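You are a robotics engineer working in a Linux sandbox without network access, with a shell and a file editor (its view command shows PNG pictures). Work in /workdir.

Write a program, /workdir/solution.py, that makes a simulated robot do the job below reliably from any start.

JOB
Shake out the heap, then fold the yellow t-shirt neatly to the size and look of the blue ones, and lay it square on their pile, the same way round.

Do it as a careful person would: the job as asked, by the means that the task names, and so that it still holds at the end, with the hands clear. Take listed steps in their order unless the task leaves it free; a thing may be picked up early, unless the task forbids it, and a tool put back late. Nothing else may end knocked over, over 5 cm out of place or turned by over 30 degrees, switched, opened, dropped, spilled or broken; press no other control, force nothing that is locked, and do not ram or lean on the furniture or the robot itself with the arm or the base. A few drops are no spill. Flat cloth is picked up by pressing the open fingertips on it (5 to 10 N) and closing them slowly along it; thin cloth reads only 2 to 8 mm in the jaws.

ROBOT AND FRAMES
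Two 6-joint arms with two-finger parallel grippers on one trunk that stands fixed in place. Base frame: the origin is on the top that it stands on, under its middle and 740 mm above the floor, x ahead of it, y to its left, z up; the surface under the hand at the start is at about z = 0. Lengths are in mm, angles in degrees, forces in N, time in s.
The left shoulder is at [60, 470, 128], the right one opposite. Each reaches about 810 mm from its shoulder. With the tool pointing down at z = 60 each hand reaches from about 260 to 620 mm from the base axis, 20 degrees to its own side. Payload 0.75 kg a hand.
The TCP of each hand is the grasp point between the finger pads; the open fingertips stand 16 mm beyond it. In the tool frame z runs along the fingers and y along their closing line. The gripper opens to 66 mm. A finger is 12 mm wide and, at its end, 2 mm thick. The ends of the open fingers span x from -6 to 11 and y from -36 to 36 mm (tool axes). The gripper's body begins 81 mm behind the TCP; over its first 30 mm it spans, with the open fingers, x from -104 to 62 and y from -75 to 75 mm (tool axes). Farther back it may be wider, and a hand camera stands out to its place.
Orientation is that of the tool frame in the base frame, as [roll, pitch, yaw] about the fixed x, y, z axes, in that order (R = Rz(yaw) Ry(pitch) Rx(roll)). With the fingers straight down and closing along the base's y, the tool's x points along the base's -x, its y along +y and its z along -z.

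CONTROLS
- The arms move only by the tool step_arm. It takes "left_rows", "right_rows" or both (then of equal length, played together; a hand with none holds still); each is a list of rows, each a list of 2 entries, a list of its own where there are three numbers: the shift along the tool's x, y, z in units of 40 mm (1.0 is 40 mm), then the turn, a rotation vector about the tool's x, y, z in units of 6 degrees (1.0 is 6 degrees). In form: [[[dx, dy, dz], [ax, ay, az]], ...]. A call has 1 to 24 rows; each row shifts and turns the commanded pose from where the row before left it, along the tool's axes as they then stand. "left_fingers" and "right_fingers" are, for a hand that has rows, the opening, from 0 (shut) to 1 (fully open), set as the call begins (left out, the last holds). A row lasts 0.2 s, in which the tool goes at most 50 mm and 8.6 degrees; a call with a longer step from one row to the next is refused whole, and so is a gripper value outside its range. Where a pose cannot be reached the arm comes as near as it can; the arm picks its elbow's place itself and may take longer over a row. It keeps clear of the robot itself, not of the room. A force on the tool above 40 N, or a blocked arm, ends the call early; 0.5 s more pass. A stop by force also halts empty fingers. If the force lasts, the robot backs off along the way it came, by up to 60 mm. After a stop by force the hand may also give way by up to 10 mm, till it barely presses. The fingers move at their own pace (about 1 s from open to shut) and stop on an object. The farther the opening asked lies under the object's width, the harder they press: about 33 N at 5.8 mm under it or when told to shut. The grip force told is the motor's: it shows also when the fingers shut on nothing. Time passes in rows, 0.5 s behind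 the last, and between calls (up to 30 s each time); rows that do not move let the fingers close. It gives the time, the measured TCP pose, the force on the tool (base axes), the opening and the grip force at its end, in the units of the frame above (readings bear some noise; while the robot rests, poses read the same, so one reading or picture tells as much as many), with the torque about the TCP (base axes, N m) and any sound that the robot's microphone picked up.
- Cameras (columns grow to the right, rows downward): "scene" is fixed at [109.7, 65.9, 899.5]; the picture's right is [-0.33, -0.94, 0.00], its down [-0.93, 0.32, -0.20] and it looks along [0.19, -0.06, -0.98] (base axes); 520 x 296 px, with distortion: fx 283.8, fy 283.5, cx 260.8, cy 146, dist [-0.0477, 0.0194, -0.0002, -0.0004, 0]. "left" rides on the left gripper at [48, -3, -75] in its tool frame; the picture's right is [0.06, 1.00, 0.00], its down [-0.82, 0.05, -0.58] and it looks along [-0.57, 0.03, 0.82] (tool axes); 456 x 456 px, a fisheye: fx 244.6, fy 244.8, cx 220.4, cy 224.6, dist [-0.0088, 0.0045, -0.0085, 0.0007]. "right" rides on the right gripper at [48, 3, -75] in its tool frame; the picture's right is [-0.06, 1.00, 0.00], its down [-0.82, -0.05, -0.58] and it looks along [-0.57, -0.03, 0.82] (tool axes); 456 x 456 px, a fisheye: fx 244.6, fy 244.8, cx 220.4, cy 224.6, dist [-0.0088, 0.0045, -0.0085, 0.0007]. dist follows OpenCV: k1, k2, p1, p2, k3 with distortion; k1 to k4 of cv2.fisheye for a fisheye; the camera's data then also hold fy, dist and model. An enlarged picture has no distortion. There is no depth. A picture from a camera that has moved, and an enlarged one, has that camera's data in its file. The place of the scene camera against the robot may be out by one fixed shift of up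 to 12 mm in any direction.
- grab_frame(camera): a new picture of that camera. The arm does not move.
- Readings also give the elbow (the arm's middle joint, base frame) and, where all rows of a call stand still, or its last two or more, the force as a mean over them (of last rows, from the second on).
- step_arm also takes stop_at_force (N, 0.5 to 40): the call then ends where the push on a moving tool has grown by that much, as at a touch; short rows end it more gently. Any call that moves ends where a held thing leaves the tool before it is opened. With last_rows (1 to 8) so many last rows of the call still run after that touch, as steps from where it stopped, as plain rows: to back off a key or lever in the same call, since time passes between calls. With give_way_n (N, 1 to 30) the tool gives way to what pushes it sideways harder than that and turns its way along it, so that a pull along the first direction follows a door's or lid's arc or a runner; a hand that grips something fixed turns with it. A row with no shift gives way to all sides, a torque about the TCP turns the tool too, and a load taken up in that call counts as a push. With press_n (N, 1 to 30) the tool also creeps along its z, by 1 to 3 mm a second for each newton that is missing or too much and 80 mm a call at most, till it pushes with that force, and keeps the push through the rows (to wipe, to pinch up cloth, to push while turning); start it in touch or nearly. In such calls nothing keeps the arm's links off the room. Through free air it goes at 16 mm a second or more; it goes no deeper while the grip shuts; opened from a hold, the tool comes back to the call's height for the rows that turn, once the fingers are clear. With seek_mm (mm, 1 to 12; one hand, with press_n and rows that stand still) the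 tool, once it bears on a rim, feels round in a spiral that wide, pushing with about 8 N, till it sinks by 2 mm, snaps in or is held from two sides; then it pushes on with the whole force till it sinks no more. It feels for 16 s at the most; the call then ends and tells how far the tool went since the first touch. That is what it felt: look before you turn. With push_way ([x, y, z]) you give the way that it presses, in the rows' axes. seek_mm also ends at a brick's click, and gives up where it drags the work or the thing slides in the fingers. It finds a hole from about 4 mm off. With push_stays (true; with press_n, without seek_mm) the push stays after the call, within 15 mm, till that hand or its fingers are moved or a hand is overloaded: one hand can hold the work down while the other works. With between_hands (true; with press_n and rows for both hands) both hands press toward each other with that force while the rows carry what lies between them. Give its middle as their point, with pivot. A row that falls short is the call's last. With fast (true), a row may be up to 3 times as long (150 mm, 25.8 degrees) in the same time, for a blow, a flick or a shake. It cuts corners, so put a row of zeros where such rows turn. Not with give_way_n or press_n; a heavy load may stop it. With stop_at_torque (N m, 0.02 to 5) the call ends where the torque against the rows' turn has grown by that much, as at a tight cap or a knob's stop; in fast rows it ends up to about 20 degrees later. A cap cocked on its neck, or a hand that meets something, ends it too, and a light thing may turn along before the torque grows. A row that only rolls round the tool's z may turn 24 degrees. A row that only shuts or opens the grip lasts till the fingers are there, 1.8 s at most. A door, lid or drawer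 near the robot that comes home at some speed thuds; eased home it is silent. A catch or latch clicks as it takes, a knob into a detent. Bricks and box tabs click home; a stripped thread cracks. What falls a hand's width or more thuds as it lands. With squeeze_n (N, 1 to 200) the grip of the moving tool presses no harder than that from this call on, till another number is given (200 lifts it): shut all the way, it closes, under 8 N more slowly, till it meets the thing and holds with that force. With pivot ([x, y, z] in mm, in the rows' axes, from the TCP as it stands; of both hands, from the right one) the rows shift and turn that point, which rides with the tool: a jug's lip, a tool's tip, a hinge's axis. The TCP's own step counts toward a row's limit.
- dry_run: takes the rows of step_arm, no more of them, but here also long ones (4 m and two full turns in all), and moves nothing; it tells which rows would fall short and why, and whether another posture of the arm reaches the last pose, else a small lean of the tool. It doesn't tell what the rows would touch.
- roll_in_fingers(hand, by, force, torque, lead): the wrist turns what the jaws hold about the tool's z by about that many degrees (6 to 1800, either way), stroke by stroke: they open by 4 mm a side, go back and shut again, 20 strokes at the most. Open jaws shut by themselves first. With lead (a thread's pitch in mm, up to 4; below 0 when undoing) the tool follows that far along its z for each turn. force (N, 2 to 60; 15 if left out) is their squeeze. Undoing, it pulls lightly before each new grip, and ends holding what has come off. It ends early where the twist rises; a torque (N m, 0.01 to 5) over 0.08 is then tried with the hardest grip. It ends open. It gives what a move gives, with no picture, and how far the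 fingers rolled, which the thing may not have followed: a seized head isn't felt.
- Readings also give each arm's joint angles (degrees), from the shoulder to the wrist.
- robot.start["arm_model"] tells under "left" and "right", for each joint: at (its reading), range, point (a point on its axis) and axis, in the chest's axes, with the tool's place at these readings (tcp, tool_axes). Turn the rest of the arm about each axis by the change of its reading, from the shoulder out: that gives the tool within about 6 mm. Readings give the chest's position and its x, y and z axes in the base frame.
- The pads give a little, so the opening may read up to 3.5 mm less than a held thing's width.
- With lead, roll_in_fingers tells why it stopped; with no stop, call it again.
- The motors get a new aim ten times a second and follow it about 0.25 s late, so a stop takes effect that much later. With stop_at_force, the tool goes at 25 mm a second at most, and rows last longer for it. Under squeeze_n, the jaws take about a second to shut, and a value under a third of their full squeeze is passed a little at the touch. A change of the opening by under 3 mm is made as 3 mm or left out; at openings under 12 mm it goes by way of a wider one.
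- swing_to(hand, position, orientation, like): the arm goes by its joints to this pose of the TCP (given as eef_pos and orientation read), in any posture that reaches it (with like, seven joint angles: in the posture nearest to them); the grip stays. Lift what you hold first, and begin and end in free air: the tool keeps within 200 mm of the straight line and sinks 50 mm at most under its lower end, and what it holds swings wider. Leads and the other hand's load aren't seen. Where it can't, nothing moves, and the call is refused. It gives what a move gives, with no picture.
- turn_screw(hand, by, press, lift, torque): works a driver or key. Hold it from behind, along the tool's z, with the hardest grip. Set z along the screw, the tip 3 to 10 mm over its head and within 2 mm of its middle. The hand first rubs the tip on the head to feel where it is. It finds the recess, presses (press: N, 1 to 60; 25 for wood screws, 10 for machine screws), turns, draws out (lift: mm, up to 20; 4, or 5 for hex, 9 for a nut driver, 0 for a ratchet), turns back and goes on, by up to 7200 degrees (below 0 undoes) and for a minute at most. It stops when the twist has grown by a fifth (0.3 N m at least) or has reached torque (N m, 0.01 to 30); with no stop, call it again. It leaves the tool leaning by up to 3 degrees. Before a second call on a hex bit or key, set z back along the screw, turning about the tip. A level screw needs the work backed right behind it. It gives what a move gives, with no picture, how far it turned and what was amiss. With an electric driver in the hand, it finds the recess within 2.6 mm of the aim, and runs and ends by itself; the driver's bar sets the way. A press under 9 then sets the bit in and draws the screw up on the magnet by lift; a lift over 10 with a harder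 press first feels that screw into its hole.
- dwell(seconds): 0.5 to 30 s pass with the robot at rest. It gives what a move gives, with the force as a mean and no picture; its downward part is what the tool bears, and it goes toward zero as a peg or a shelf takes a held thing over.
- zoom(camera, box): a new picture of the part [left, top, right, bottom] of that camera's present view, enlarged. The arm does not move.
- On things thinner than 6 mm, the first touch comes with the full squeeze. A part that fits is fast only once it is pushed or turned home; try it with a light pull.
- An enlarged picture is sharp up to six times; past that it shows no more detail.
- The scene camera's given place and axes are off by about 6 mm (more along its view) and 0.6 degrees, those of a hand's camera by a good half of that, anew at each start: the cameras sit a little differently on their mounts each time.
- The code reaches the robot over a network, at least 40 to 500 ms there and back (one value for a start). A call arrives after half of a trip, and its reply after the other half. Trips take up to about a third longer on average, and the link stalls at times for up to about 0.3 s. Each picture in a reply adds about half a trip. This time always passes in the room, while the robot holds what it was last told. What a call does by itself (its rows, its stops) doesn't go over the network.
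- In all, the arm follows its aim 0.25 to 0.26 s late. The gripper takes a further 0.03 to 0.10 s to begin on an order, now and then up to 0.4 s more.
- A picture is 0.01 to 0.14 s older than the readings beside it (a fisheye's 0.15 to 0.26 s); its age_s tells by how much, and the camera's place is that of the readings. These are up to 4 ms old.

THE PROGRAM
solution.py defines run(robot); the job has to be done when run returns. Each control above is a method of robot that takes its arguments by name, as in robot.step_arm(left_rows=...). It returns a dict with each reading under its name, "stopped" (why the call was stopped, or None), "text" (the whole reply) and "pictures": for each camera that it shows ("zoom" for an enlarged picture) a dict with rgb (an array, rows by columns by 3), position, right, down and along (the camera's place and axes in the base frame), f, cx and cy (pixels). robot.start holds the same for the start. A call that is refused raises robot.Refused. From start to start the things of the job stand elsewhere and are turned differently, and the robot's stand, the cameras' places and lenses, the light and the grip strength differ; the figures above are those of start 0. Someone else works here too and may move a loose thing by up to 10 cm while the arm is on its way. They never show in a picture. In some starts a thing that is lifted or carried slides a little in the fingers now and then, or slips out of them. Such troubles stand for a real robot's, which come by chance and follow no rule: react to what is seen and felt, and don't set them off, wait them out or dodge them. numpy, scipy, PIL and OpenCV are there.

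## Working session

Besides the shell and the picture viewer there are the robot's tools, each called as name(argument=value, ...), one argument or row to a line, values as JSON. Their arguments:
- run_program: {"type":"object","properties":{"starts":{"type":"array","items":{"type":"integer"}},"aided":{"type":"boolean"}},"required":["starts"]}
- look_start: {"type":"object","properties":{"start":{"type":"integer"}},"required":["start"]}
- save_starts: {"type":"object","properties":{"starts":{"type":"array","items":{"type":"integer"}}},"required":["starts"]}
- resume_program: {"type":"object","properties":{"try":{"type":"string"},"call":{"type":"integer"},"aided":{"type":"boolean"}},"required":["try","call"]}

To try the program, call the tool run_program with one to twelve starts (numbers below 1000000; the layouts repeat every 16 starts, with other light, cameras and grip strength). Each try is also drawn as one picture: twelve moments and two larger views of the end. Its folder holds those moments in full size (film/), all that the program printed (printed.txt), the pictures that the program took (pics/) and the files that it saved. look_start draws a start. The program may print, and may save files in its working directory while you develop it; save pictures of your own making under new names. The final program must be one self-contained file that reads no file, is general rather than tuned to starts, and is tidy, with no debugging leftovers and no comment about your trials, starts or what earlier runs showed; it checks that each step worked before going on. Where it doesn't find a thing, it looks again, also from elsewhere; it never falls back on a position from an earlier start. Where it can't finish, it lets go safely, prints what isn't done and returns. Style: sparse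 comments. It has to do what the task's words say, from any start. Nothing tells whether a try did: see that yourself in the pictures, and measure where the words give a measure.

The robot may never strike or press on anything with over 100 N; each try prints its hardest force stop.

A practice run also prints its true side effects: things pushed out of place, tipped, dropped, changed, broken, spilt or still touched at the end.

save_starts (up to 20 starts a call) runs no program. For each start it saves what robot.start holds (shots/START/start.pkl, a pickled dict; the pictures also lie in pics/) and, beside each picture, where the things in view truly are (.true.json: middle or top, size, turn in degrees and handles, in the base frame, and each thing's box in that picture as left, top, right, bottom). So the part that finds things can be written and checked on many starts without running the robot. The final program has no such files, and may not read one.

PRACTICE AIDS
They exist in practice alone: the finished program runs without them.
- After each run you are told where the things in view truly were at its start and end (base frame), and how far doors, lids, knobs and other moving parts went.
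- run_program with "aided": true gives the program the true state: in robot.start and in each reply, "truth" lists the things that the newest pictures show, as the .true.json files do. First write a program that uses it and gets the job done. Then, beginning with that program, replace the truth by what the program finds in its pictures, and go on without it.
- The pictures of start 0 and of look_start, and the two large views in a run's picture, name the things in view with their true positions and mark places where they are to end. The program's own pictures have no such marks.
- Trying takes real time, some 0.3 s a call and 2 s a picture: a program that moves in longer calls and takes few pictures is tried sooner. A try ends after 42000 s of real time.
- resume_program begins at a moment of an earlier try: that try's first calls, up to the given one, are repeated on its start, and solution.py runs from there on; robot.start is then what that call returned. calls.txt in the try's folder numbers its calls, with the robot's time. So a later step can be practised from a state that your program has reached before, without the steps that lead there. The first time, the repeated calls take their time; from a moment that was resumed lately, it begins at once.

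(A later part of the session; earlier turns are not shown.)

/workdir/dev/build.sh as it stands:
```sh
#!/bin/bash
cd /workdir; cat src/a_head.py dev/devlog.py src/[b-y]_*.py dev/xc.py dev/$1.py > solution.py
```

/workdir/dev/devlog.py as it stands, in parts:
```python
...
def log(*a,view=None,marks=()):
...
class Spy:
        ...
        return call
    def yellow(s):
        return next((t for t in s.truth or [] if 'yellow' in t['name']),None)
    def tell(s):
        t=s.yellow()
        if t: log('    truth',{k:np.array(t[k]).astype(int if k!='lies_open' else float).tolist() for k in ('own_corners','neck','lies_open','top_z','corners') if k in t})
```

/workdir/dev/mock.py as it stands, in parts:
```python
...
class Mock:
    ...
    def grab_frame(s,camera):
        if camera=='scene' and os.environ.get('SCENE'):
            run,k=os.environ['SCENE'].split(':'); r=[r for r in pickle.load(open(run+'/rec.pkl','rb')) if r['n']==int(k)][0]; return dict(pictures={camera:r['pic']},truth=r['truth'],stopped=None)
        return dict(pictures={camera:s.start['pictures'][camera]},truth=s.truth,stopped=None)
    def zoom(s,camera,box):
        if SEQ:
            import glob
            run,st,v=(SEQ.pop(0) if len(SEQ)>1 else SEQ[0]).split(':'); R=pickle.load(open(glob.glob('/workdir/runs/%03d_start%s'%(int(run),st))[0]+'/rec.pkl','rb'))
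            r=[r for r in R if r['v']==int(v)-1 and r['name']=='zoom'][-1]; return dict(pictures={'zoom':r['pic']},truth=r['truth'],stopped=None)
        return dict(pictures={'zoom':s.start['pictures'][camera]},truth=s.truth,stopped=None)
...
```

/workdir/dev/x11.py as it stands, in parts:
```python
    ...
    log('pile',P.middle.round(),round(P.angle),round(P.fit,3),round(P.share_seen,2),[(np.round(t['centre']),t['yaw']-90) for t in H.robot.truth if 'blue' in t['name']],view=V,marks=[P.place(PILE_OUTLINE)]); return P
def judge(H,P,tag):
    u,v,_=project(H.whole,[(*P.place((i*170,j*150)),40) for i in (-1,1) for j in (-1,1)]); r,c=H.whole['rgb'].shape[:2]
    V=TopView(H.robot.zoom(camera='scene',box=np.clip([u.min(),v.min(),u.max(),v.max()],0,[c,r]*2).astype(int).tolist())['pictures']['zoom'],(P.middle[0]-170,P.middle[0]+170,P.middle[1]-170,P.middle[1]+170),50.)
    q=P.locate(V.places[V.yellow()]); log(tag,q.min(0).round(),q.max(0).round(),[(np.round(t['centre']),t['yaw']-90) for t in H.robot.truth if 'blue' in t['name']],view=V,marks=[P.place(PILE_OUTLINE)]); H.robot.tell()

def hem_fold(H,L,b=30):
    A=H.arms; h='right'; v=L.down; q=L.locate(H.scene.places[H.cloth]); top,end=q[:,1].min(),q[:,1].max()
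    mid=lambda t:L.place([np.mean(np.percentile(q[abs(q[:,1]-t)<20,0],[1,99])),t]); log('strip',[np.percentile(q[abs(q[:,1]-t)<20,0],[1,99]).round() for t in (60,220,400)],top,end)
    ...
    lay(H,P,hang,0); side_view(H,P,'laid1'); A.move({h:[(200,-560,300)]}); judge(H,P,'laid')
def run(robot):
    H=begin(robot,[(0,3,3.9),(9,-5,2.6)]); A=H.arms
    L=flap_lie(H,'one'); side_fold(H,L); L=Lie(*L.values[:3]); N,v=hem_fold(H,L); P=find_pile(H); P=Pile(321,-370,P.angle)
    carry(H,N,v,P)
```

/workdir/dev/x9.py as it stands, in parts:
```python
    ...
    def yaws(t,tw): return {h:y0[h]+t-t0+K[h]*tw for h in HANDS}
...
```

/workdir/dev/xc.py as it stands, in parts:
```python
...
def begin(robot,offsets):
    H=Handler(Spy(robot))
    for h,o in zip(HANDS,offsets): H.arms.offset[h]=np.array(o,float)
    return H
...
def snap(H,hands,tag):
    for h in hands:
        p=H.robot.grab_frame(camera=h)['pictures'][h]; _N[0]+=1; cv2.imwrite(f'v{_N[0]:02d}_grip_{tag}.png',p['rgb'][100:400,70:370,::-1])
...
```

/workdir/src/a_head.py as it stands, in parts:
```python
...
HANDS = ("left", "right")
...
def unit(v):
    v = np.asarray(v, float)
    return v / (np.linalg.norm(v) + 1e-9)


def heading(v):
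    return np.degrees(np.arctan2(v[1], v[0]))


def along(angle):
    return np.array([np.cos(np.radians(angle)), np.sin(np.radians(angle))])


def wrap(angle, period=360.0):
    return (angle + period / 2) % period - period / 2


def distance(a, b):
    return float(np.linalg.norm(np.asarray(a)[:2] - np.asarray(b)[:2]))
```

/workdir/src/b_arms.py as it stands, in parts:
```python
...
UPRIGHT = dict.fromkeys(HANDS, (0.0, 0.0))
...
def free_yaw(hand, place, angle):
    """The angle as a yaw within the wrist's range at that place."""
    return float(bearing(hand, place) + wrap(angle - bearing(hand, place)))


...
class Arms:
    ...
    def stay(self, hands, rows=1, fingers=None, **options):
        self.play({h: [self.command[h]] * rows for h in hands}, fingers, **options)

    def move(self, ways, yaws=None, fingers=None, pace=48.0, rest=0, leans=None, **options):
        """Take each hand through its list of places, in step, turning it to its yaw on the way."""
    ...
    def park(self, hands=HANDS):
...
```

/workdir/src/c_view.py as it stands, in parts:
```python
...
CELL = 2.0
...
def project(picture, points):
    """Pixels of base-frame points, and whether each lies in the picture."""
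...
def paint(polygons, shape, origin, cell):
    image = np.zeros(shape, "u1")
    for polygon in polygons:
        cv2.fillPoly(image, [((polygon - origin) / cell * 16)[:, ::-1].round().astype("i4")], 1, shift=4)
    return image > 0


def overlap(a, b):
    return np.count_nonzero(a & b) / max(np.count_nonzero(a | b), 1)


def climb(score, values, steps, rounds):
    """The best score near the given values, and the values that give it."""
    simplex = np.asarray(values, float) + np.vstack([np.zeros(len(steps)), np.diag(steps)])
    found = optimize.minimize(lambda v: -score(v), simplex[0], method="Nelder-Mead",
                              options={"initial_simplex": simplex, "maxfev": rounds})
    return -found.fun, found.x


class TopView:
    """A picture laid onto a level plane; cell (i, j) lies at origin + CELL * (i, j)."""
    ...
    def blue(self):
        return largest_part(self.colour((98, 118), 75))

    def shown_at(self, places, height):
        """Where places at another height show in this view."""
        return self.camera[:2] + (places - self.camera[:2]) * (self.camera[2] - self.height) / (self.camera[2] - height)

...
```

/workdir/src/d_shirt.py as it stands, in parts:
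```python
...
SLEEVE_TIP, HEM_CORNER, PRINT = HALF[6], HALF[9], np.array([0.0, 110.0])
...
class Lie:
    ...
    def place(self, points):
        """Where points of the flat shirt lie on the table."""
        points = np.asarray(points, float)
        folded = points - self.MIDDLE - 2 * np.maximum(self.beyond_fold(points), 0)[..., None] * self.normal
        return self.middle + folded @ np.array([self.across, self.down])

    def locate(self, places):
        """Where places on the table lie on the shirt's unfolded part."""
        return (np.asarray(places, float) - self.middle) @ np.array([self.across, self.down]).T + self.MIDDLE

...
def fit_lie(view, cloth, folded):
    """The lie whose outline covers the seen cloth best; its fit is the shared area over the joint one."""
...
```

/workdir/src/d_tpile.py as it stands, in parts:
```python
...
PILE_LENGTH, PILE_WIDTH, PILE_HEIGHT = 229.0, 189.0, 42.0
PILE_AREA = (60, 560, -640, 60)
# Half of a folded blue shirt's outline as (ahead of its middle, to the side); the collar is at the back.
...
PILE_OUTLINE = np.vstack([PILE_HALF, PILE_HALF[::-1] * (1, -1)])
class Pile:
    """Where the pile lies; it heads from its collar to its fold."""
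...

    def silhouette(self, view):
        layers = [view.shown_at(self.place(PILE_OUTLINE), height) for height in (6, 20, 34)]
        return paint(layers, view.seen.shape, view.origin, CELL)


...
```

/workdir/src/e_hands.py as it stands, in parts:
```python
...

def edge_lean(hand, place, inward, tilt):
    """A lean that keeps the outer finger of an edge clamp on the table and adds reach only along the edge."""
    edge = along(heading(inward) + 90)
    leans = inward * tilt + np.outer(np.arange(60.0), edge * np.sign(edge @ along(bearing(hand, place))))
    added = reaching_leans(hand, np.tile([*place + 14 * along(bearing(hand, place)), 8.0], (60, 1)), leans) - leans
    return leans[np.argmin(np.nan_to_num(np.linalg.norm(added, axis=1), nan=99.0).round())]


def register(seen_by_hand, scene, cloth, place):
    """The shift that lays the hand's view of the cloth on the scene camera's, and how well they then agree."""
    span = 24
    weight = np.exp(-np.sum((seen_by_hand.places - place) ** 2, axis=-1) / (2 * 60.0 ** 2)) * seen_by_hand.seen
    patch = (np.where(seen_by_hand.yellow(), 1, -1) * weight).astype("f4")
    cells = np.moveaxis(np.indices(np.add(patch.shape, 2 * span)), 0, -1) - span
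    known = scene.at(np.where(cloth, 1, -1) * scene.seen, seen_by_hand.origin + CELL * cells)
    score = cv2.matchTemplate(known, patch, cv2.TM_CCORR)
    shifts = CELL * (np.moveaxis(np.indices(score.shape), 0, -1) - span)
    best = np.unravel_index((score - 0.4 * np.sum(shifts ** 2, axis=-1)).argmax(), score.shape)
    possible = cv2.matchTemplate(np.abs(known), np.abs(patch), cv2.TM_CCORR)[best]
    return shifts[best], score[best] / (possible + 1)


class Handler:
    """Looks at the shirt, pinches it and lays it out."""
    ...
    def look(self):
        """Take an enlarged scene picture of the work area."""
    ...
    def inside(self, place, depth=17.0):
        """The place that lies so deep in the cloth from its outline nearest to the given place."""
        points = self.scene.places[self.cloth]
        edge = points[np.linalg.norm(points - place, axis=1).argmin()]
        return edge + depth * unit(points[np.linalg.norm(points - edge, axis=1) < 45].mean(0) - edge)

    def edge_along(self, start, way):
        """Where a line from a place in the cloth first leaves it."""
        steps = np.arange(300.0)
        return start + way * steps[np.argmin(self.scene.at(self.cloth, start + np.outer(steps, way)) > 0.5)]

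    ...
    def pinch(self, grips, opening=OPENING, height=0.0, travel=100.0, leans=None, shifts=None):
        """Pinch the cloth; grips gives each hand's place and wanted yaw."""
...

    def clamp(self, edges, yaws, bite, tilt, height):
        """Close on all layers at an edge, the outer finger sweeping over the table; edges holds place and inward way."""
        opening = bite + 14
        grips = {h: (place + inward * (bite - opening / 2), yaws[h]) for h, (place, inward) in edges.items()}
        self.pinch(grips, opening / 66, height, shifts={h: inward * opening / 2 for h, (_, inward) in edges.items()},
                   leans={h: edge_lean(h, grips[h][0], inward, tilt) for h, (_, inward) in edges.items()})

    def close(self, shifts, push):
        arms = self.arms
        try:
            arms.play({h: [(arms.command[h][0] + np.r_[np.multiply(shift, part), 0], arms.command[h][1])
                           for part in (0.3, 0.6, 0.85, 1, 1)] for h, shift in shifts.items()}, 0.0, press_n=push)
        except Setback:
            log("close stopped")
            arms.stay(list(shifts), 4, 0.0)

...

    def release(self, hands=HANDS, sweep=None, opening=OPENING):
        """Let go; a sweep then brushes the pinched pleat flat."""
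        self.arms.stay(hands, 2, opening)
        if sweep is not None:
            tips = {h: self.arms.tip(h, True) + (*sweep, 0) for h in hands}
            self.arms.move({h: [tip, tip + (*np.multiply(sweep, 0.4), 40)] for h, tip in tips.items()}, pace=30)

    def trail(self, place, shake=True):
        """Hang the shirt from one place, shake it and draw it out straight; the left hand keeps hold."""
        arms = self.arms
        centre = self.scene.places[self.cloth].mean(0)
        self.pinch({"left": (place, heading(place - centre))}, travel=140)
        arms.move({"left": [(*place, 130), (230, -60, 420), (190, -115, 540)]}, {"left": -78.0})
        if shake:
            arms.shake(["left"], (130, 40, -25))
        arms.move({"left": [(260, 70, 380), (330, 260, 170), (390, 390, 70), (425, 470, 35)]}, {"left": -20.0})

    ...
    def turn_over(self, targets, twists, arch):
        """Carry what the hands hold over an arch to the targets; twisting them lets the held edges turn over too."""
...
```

View /workdir/tmp/m.png

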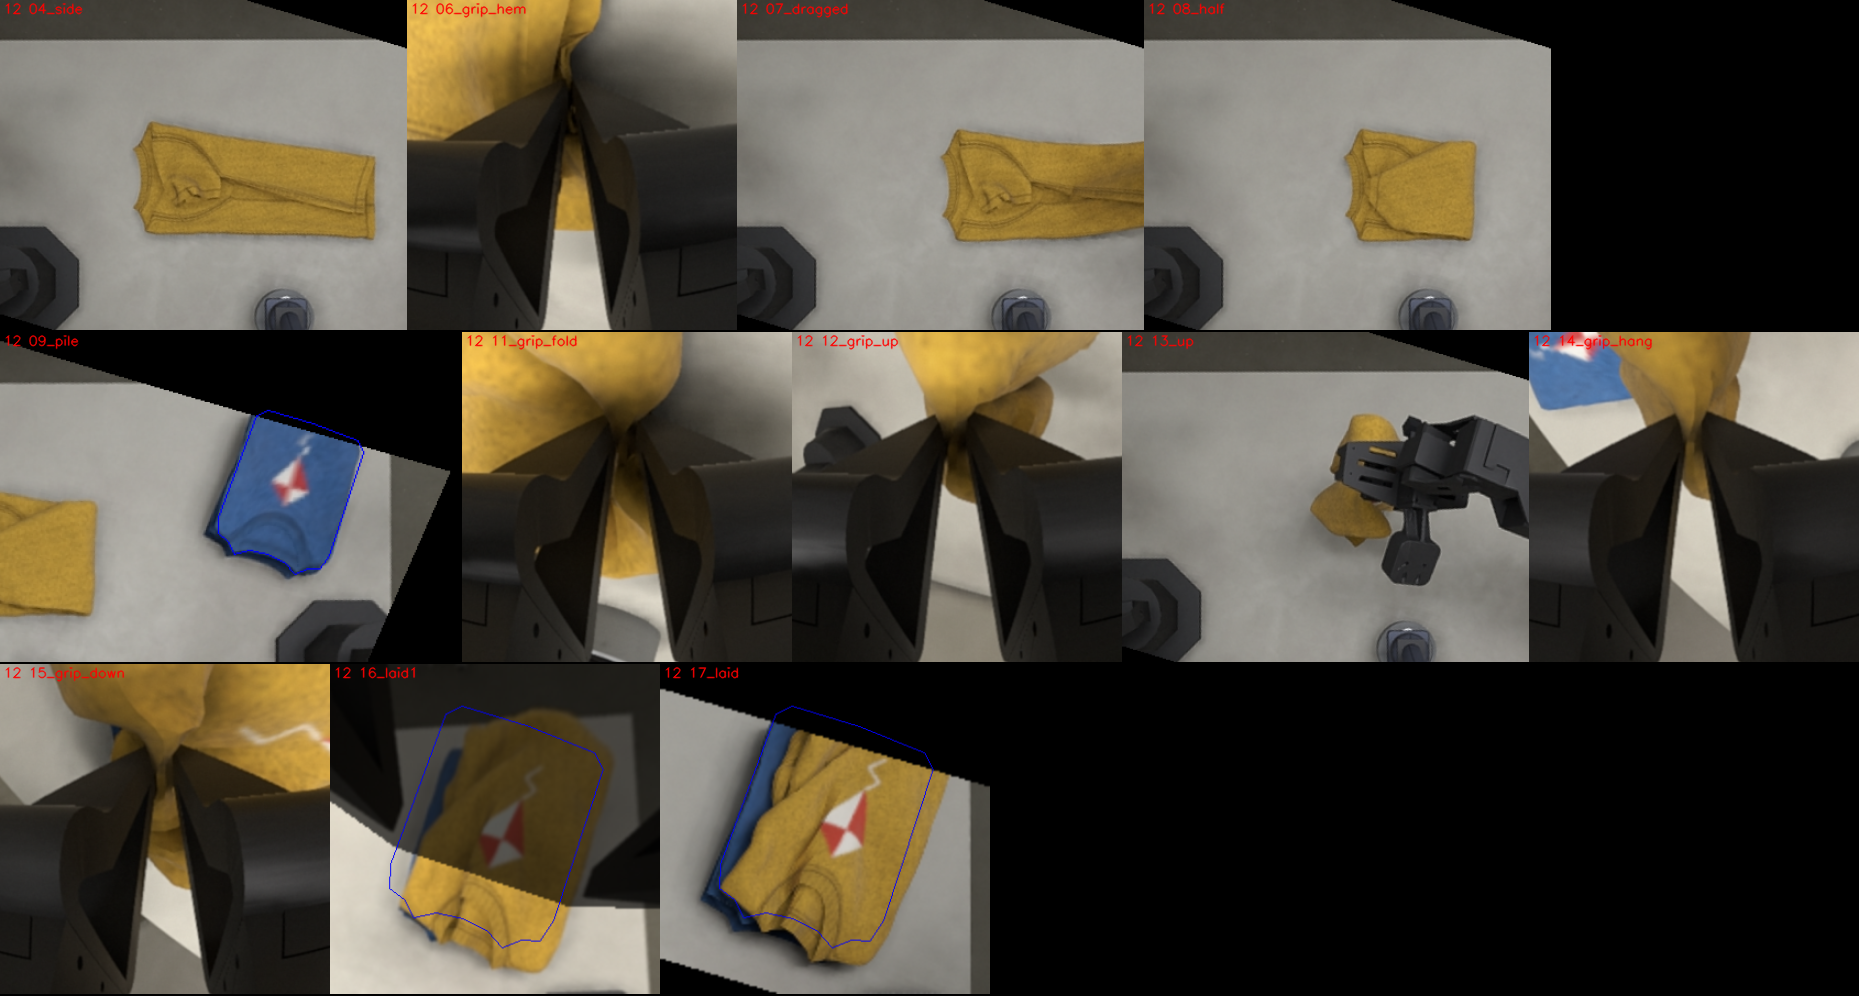

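View /workdir/runs/027_start12/film.png

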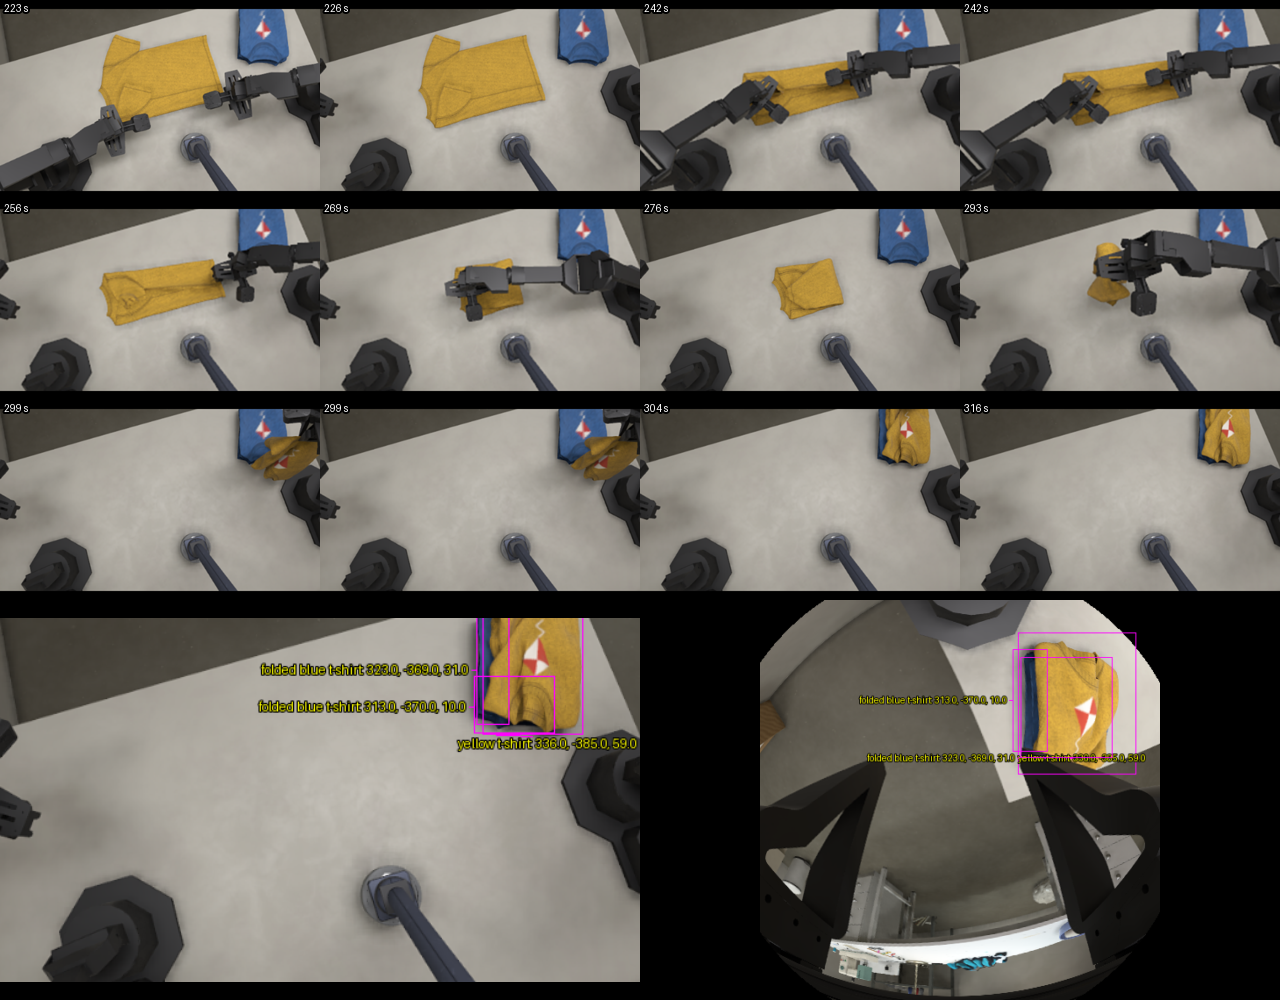

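```bash
cd /workdir; python3 - <<'E'
s=open('src/e_hands.py').read()
a=s.index('def edge_lean'); b=s.index('def register'); s=s[:a]+s[b:]
a=s.index('    def clamp(self'); b=s.index('    def close(self')
s=s[:a]+'''    def clamp(self, edges, inward, yaws, leans, bite, height):
        """Close on all layers at an edge, the outer finger sweeping over the table."""
        opening = bite + 14
        grips = {h: (place + inward * (bite - opening / 2), yaws[h]) for h, place in edges.items()}
        self.pinch(grips, opening / 66, height, leans=leans, shifts=dict.fromkeys(edges, inward * opening / 2))

'''+s[b:]
open('src/e_hands.py','w').write(s)

s=open('src/d_tpile.py').read()
a=s.index('    def silhouette')
s=s[:a]+'''    def silhouette(self, view, top):
        layers = [view.shown_at(self.place(PILE_OUTLINE), height) for height in (6, top / 2, top - 8)]
        return paint(layers, view.seen.shape, view.origin, CELL)

    def pushed(self, length, turn):
        """The pile after a push on its side that takes it along an arc, to the left for a positive length."""
        return Pile(*self.middle + length * along(self.angle + 90 + turn / 2), self.angle + turn)

    def best_push(self, goal, tolerances):
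        """The length and turn of the push that ends nearest to the goal."""
        def miss(push):
            end = self.pushed(*push)
            return np.linalg.norm(np.r_[end.middle - goal.middle, wrap(end.angle - goal.angle)] / tolerances)

        return min(((length, length * bend) for length in range(-358, 360, 4) for bend in np.linspace(-0.24, 0.24, 25)),
                   key=miss)


def fit_pile(view, mask, top):
    """The pile whose silhouette covers the mask best, or None where too little of it shows."""
    if mask.sum() * CELL ** 2 < 6000:
        return None
    x, y = view.places[mask].mean(0)

    def score(values):
        return overlap(Pile(*values).silhouette(view, top) & view.seen, mask)

    rough = [climb(score, (x, y, angle), (20, 20, 12), 60) for angle in range(0, 360, 45)]
    fit, values = climb(score, max(rough, key=lambda r: r[0] + 0.01 * along(r[1][2])[0])[1], (4, 4, 3), 120)
    pile = Pile(*values[:2], wrap(values[2]))
    pile.fit, pile.share_seen = fit, view.seen[pile.silhouette(view, top)].mean()
    return pile
'''
s=s.replace("PILE_AREA = (60, 560, -640, 60)","PILE_AREA = (60, 560, -640, 80)")
open('src/d_tpile.py','w').write(s)

s=open('src/d_shirt.py').read().rstrip('\n')+'''


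class Band:
    """The partly folded shirt, measured from its outline; its way leads from the collar to the other end."""

    def __init__(self, points, way):
        self.points, self.way = points, way
        for _ in range(2):
            self.way = unit(self.middle(self.length() - 45) - self.middle(70))
        self.across = along(heading(self.way) + 90)

    def length(self):
        return np.ptp(self.points @ self.way)

    def sides(self, depth):
        """Both side edges at a depth from the collar's tips."""
        down, across = self.points @ self.way, along(heading(self.way) + 90)
        near = np.abs(down - down.min() - depth) < 20
        return self.way * (down.min() + depth) + np.outer(np.percentile(self.points[near] @ across, (1, 99)), across)

    def middle(self, depth):
        return self.sides(depth).mean(0)

    def width(self, depth):
        return distance(*self.sides(depth)) + 4
'''
open('src/d_shirt.py','w').write(s)

open('src/f_fold.py','w').write('''

# ---------------------------------------------------------------- folding and stacking

SHOULDER_WIDTH, HEM_WIDTH = 194.0, 166.0
COLLAR_LINE = 190.0
SPLAY = 27.0
SIDES = {"left": 1, "right": -1}


class Folder(Handler):
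    """Folds the shirt from the back and lays it on the pile."""

    def band(self, way):
        return Band(self.look(), way)

    def fold_far_side(self, lie):
        """Turn the far sleeve and side onto the back, so that a slightly tapering strip remains."""
        arms, sign = self.arms, np.sign(lie.across[0])
        out, down = lie.across * sign, lie.down
        line = []
        for depth, width in ((70, SHOULDER_WIDTH), (400, HEM_WIDTH)):
            middle = lie.place((0, depth))
            line.append(middle + out * np.clip(width - distance(middle, self.edge_along(middle, -out)), 60, 108))
        normal = along(heading(line[1] - line[0]) + 90)

        cuff, sleeve = 0.79 * down - 0.61 * out, 0.61 * down + 0.79 * out
        tip = self.inside(lie.place(SLEEVE_TIP * (sign, 1)), 0)
        places = {"left": self.edge_along(tip - 24 * sleeve + 20 * cuff, -cuff) + 2 * cuff,
                  "right": self.edge_along(lie.place((sign * 100, 420)), out) - 2 * out}
        shifts = {"left": 14 * cuff, "right": -14 * out}
        self.pinch({h: (places[h], heading(shifts[h]) + 90) for h in HANDS}, 0.45, shifts=shifts)
        held = {h: places[h] + shifts[h] for h in HANDS}
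        targets = {h: held[h] - normal * (2 * (held[h] - line[0]) @ normal - slack)
                   for h, slack in (("left", 20), ("right", 12))}
        self.turn_over(targets, {"left": -104, "right": 0}, 0.85)
        self.release({"left": -25 * (0.79 * down + 0.61 * out), "right": -25 * out}, 0.35)
        arms.park()

    def fold_hem(self, strip):
        """Draw the strip into the right hand's reach and turn its hem up to the collar."""
        arms, down = self.arms, strip.way
        hem = self.edge_along(strip.middle(390), down)
        self.clamp({"right": hem}, -down, {"right": wrap(heading(down) + 90) + 180}, {"right": -12 * down}, 30, 3)
        start = arms.tip("right")[:2]
        top = np.array([max(start[0], 275), start[1] + 62 - max(strip.middle(16)[1] - COLLAR_LINE, 20)])
        arms.move({"right": [(*start + (top - start) * k, z) for k, z in ((0.2, 60), (0.5, 120), (1, 180))]}, pace=30)
        points = self.look()
        rest = Band(points[points @ down < np.min(points @ down) + 220], down)
        down = unit(top - rest.middle(70))
        target = self.edge_along(rest.middle(70), -down) + 20 * down
        log("dragged", target.round(), heading(down), heading(rest.way), view=self.scene, marks=[target])
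        arms.move({"right": [(*top + (target - top) * k, z)
                             for k, z in ((0.3, 175), (0.55, 150), (0.8, 95), (0.95, 48), (1, 22))]},
                  {"right": arms.yaw["right"] + wrap(heading(down) - heading(strip.way))}, leans=UPRIGHT, pace=30)
        self.release({"right": -26 * down}, 0.4)
        arms.park()
        return down

    def find_pile(self, stacked=False):
        view = TopView(self.robot.grab_frame(camera="scene")["pictures"]["scene"], PILE_AREA, 34.0)
        pile = fit_pile(view, view.blue() | view.yellow() if stacked else view.blue(), PILE_HEIGHT + 22 * stacked)
        if stacked:
            pile = Pile(*pile.middle, wrap(pile.angle, 180))
        log("pile", pile.middle.round(), round(pile.angle), round(pile.fit, 3), self.robot.blues(), view=view, marks=[pile.place(PILE_OUTLINE)])
        return pile

    def push_pile(self, pile, length, turn):
        """Slide the pile sideways along an arc with the right hand's open fingertips."""
        arms, sign = self.arms, np.sign(length)
        touch = np.array([np.radians(turn) / length * 80 ** 2, -sign * 90])
        stages = [pile.pushed(length * k, turn * k) for k in np.linspace(0, 1, 7)]
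        start, end = pile.place(touch) - sign * pile.side * 40, stages[-1].place(touch)
        yaw = free_yaw("right", (start + end) / 2, pile.angle + turn / 2 - 90 * sign) - turn / 2
        back = -sign * stages[-1].side
        log("push", length, round(turn), stages[-1].middle.round(), round(stages[-1].angle))
        x, y, z = arms.tip("right")
        arms.move({"right": [(x, y, max(z, 140)), (*start, 140), (*start, 95)]}, {"right": yaw}, 1.0,
                  leans={"right": sign * pile.side * 28})
        arms.move({"right": [(*start, 15), (*pile.place(touch) - sign * pile.side * 12, 15)]}, pace=30)
        arms.move({"right": [(*stage.place(touch), 15) for stage in stages[1:]]}, {"right": yaw + turn},
                  leans={"right": -back * 28}, pace=24)
        arms.move({"right": [(*end + back * 18, 17), (*end + back * 40, 140)]})
        arms.park()

    def stack(self, packet, pile):
        """Lift the packet by the corners of its fold, turn it face up and lay it on the pile."""
        arms, down, length = self.arms, packet.way, packet.length()
        middle, half = packet.middle(length - 40), packet.width(length - 40) / 2 - 22
        first = heading(-down)
        last = first + wrap(pile.angle - first)

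        def splay(angle, amount, ahead=0.0):
            return {h: along(angle - 90 * k) * amount + along(angle) * ahead for h, k in SIDES.items()}

        def both(stations):
            return {h: [(*place + along(angle + 90) * k * half, z) for place, angle, z in stations]
                    for h, k in SIDES.items()}

        edges = {h: self.edge_along(middle - k * half * packet.across, down) for h, k in SIDES.items()}
        self.clamp(edges, -down, dict.fromkeys(HANDS, first - 90), splay(first, SPLAY, 12), 32, 8)
        snap(self, HANDS, "fold")
        middle, hang = np.mean([arms.tip(h)[:2] for h in HANDS], axis=0), length - 22
        high = PILE_HEIGHT + hang + 24
        lift = [(middle - down * k, first, z) for k, z in ((5, 60), (25, 0.7 * hang), (55, high))]
        arms.move(both(lift), leans=splay(first, SPLAY), pace=36)
        above = pile.place((-PILE_LENGTH / 2 - 6, 0))
        arms.move(both([(lift[-1][0] + (above - lift[-1][0]) * k, first + (last - first) * k, high)
                        for k in np.linspace(0, 1, 6)[1:]]), dict.fromkeys(HANDS, last - 90),
                  leans=splay(last, SPLAY), pace=36, rest=3)
        self.look(); log("hang", view=self.scene); self.robot.tell()
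        arms.move(both([(pile.place((hang * s - PILE_LENGTH / 2, 0)), last, PILE_HEIGHT + 8 + hang * z)
                        for s, z in ((0, 0.97), (0.19, 0.92), (0.42, 0.78), (0.69, 0.52), (0.91, 0.2), (0.98, 0.03))]),
                  pace=26)
        self.look(); log("down", view=self.scene); self.robot.tell()
        self.release(dict.fromkeys(HANDS, 26 * pile.ahead), 0.45)
        arms.move({h: [arms.tip(h, True) + (-40, 90 * k, 60)] for h, k in SIDES.items()})
        arms.park()
''')
s=open('src/e_hands.py').read()
a=s.index('    def release(self'); b=s.index('    def trail(self')
s=s[:a]+'''    def release(self, sweeps, opening):
        """Let go and brush the held edge flat."""
        self.arms.stay(sweeps, 2, opening)
        tips = {h: self.arms.tip(h, True) + (*sweep, 2) for h, sweep in sweeps.items()}
        self.arms.move({h: [tip, tip + (*np.multiply(sweeps[h], 0.3), 45)] for h, tip in tips.items()}, pace=30)

'''+s[b:]
open('src/e_hands.py','w').write(s)
s=open('dev/devlog.py').read()
s=s.replace("    def yellow(s):","    def blues(s): return [(np.round(t['centre']).tolist(),t['yaw']-90) for t in s.truth or [] if 'blue' in t['name']]\n    def yellow(s):")
open('dev/devlog.py','w').write(s)
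s=open('dev/xc.py').read().replace("H=Handler(Spy(robot))","H=Folder(Spy(robot))")
s+='''
def judge(H,P,tag):
    u,v,_=project(H.whole,[(*P.place((i*170,j*150)),40) for i in (-1,1) for j in (-1,1)]); r,c=H.whole['rgb'].shape[:2]
    V=TopView(H.robot.zoom(camera='scene',box=np.clip([u.min(),v.min(),u.max(),v.max()],0,[c,r]*2).astype(int).tolist())['pictures']['zoom'],(P.middle[0]-170,P.middle[0]+170,P.middle[1]-170,P.middle[1]+170),50.)
    q=P.locate(V.places[V.yellow()]); log(tag,q.min(0).round(),q.max(0).round(),H.robot.blues(),view=V,marks=[P.place(PILE_OUTLINE)]); H.robot.tell()
MOCK='mock' in os.getcwd()
'''
open('dev/xc.py','w').write(s)
open('dev/x12.py','w').write('''def run(robot):
    H=begin(robot,[(0,3,3.9),(9,-5,2.6)]); A=H.arms
    H.look(); L=fit_lie(H.scene,H.cloth,True); H.fold_far_side(L)
    S=H.band(L.down); log('strip',S.length(),[round(S.width(t)) for t in (70,220,400)],view=H.scene)
    v=H.fold_hem(S); K=H.band(v); log('half',K.length(),[round(K.width(t)) for t in (70,190)],heading(K.way),view=H.scene); H.robot.tell()
    home=H.find_pile(); goal=Pile(290,K.points[:,1].min()-125,8); push=home.best_push(goal,(45,8,14)); H.push_pile(home,*push)
    P=home.pushed(*push) if MOCK else H.find_pile(); H.stack(K,P); judge(H,P,'laid')
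    for part in (.55,1):
        if not MOCK: P=H.find_pile(True)
        l,t=P.best_push(home,(30,30,18)); H.push_pile(P,l*part,t*part); P=P.pushed(l*part,t*part)
    H.find_pile(True); judge(H,home,'end')
''')
E
dev/build.sh x12; SCENE=/workdir/runs/021_start12:1 python3 dev/mock.py 12 22:12:1 27:12:4 27:12:7 27:12:8 ; cut -c1-200 tmp/mock_start12/log.txt | grep -v truth | tail -62
```

```text
mock done 43 calls 94 s; cpu 1.5
  [3 t=3.1 +0] 12r  L[481 160  54] F[0 0 0] w29.7 g0.1 R[ 390 -139   53] F[0 0 0] w29.7 g0.0 
<v01> sight left [466. 169.] [0. 0.] 1.0 [0.  3.  3.9]
<v02> sight right [ 381. -154.] [0. 0.] 1.0 [ 9.  -5.   2.6]
  [6 t=4.2 +0] 2r  L[466 172  29] F[0 0 0] w29.7 g0.1 R[ 390 -159   28] F[0 0 0] w29.7 g0.0 
  [7 t=5.7 +0] 4r P L[466 172  16] F[ 0  0 11] w29.7 g0.1 R[ 390 -159   16] F[ 0  0 11] w29.7 g0.0 
  [8 t=7.4 +0] 5r P L[457 161  16] F[ 0  0 11] w3.5 g0.1 R[ 376 -159   16] F[ 0  0 11] w3.5 g0.0 
  [9 t=10.7 +0] 13r  L[218 189  34] F[0 0 0] w3.5 g0.1 R[ 236 -143   33] F[0 0 0] w3.5 g0.0 
  [10 t=11.8 +0] 2r  L[218 189  34] F[0 0 0] w23.099999999999998 g0.1 R[ 236 -143   33] F[0 0 0] w23.099999999999998 g0.0 
  [11 t=13.1 +0] 3r  L[199 215  81] F[0 0 0] w23.099999999999998 g0.1 R[ 203 -142   80] F[0 0 0] w23.099999999999998 g0.0 
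  [12 t=16.6 +0] 14r  L[270 503 188] F[0 0 0] w23.099999999999998 g0.1 R[ 279 -505  227] F[0 0 0] w23.099999999999998 g0.0 
<v03> strip 445.26197209671295 [195, 170, 151]
  [14 t=21.1 +0] 19r  R[ 199 -171   54] F[0 0 0] w44.0 g0.0 
<v04> sight right [ 210. -164.] [0. 0.] 1.0 [ 9.  -5.   1.3]
  [16 t=22.2 +0] 2r  R[ 219 -172   27] F[0 0 0] w44.0 g0.0 
  [17 t=23.7 +0] 4r P R[ 219 -172   16] F[ 0  0 11] w44.0 g0.0 
  [18 t=25.4 +0] 5r P R[ 221 -150   16] F[ 0  0 11] w3.5 g0.0 
  [19 t=27.5 +0] 7r  R[ 284 -148  197] F[0 0 0] w3.5 g0.0 
<v05> dragged [220. 104.] -77.30329208244814 -93.07150152531567
  [21 t=30.4 +0] 11r  R[229  98  39] F[0 0 0] w3.5 g0.0 
  [22 t=31.5 +0] 2r  R[229  98  39] F[0 0 0] w26.400000000000002 g0.0 
  [23 t=32.8 +0] 3r  R[221 128  86] F[0 0 0] w26.400000000000002 g0.0 
  [24 t=37.7 +0] 21r  R[ 279 -505  227] F[0 0 0] w26.400000000000002 g0.0 
<v06> half 236.94105206278996 [196, 176] -92.88538714808855
<v07> pile [ 315. -380.] -19 0.962 [([323.0, -369.0, 31.0], -18.0), ([313.0, -370.0, 10.0], -21.0)]
push 162 32 [ 323. -218.] 13
  [27 t=42.0 +0] 18r  R[ 300 -522  110] F[0 0 0] w66.0 g0.0 
  [28 t=43.5 +0] 4r  R[ 309 -496   30] F[0 0 0] w66.0 g0.0 
  [29 t=46.0 +0] 9r  R[ 376 -313   30] F[0 0 0] w66.0 g0.0 
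  [30 t=47.3 +0] 3r  R[ 385 -352  155] F[0 0 0] w66.0 g0.0 
  [31 t=50.8 +0] 14r  R[ 279 -505  227] F[0 0 0] w66.0 g0.0 
  [32 t=54.5 +0] 15r  L[167 -79  58] F[0 0 0] w46.0 g0.1 R[324 -94  57] F[0 0 0] w46.0 g0.0 
<v08> sight left [155. -79.] [0. 0.] 1.0 [0. 3. 2.]
<v09> sight right [288. -85.] [0. 0.] 1.0 [ 9.  -5.   1.3]
  [35 t=55.6 +0] 2r  L[148 -78  27] F[0 0 0] w46.0 g0.1 R[304 -93  26] F[0 0 0] w46.0 g0.0 
  [36 t=57.1 +0] 4r P L[148 -78  16] F[ 0  0 11] w46.0 g0.1 R[304 -93  16] F[ 0  0 11] w46.0 g0.0 
  [37 t=58.8 +0] 5r P L[149 -55  16] F[ 0  0 11] w3.5 g0.1 R[305 -70  16] F[ 0  0 11] w3.5 g0.0 
  [40 t=61.3 +0] 9r  L[152   3 297] F[0 0 0] w3.5 g0.1 R[305 -18 296] F[0 0 0] w3.5 g0.0 
  [41 t=65.0 +0] 15r  L[ 188 -167  294] F[0 0 0] w3.5 g0.1 R[ 232 -322  296] F[0 0 0] w3.5 g0.0 
<v12> hang
  [43 t=68.3 +0] 13r  L[ 399 -120   72] F[0 0 0] w3.5 g0.1 R[ 443 -273   72] F[0 0 0] w3.5 g0.0 
<v13> down
  [45 t=69.4 +0] 2r  L[ 399 -120   72] F[0 0 0] w29.7 g0.1 R[ 443 -273   72] F[0 0 0] w29.7 g0.0 
  [46 t=70.7 +0] 3r  L[ 431 -111  118] F[0 0 0] w29.7 g0.1 R[ 475 -265  119] F[0 0 0] w29.7 g0.0 
  [47 t=72.2 +0] 4r  L[393 -24 180] F[0 0 0] w29.7 g0.1 R[ 435 -355  179] F[0 0 0] w29.7 g0.0 
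  [48 t=75.7 +0] 14r  L[270 503 188] F[0 0 0] w29.7 g0.1 R[ 279 -505  227] F[0 0 0] w29.7 g0.0 
<v14> laid [-133.  140.] [ 11. 202.] [([323.0, -369.0, 31.0], -18.0), ([313.0, -370.0, 10.0], -21.0)]
push -89.10000000000001 -18 [ 330. -307.] -5
  [50 t=78.4 +0] 10r  R[322 -84 110] F[0 0 0] w66.0 g0.0 
  [51 t=79.9 +0] 4r  R[ 329 -111   30] F[0 0 0] w66.0 g0.0 
  [52 t=81.6 +0] 5r  R[ 369 -216   30] F[0 0 0] w66.0 g0.0 
  [53 t=82.9 +0] 3r  R[ 372 -177  155] F[0 0 0] w66.0 g0.0 
  [54 t=85.2 +0] 8r  R[ 279 -505  227] F[0 0 0] w66.0 g0.0 
push -74 -15 [ 314. -379.] -19
  [55 t=87.7 +0] 9r  R[ 372 -177  110] F[0 0 0] w66.0 g0.0 
  [56 t=89.2 +0] 4r  R[ 370 -204   30] F[0 0 0] w66.0 g0.0 
  [57 t=90.7 +0] 4r  R[ 377 -300   30] F[0 0 0] w66.0 g0.0 
  [58 t=92.0 +0] 3r  R[ 390 -262  155] F[0 0 0] w66.0 g0.0 
  [59 t=94.1 +0] 7r  R[ 279 -505  227] F[0 0 0] w66.0 g0.0 
<v15> pile [254. -60.] 1 0.0 [([323.0, -369.0, 31.0], -18.0), ([313.0, -370.0, 10.0], -21.0)]
<v16> end [  3. -13.] [34.  7.] [([323.0, -369.0, 31.0], -18.0), ([313.0, -370.0, 10.0], -21.0)]
```

```bash
cd /workdir; ls; ls src dev; wc -l src/*.py dev/x12.py solution.py; ls runs | tail -8
```

```text
dev
pics
runs
shots
solution.py
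src
start0
tmp
dev:
build.sh
cam.py
devlog.py
e1.py
e2.py
e3.py
e4.py
e5.py
e6.py
e7.py
lib0.py
mock.py
off.py
rv.py
sheet.py
show.py
t1.py
vs.py
x1.py
x10.py
x11.py
x12.py
x2.py
x3.py
x4.py
x5.py
x6.py
x7.py
x8.py
x9.py
xc.py
zoomv.py

src:
a_head.py
b_arms.py
c_view.py
d_shirt.py
d_tpile.py
e_hands.py
f_fold.py
   36 src/a_head.py
  160 src/b_arms.py
  101 src/c_view.py
  102 src/d_shirt.py
   58 src/d_tpile.py
  173 src/e_hands.py
  118 src/f_fold.py
   11 dev/x12.py
  823 solution.py
 1582 total
020_start12
021_start12
022_start12
023_start12
024_start12
025_start12
026_start12
027_start12
```

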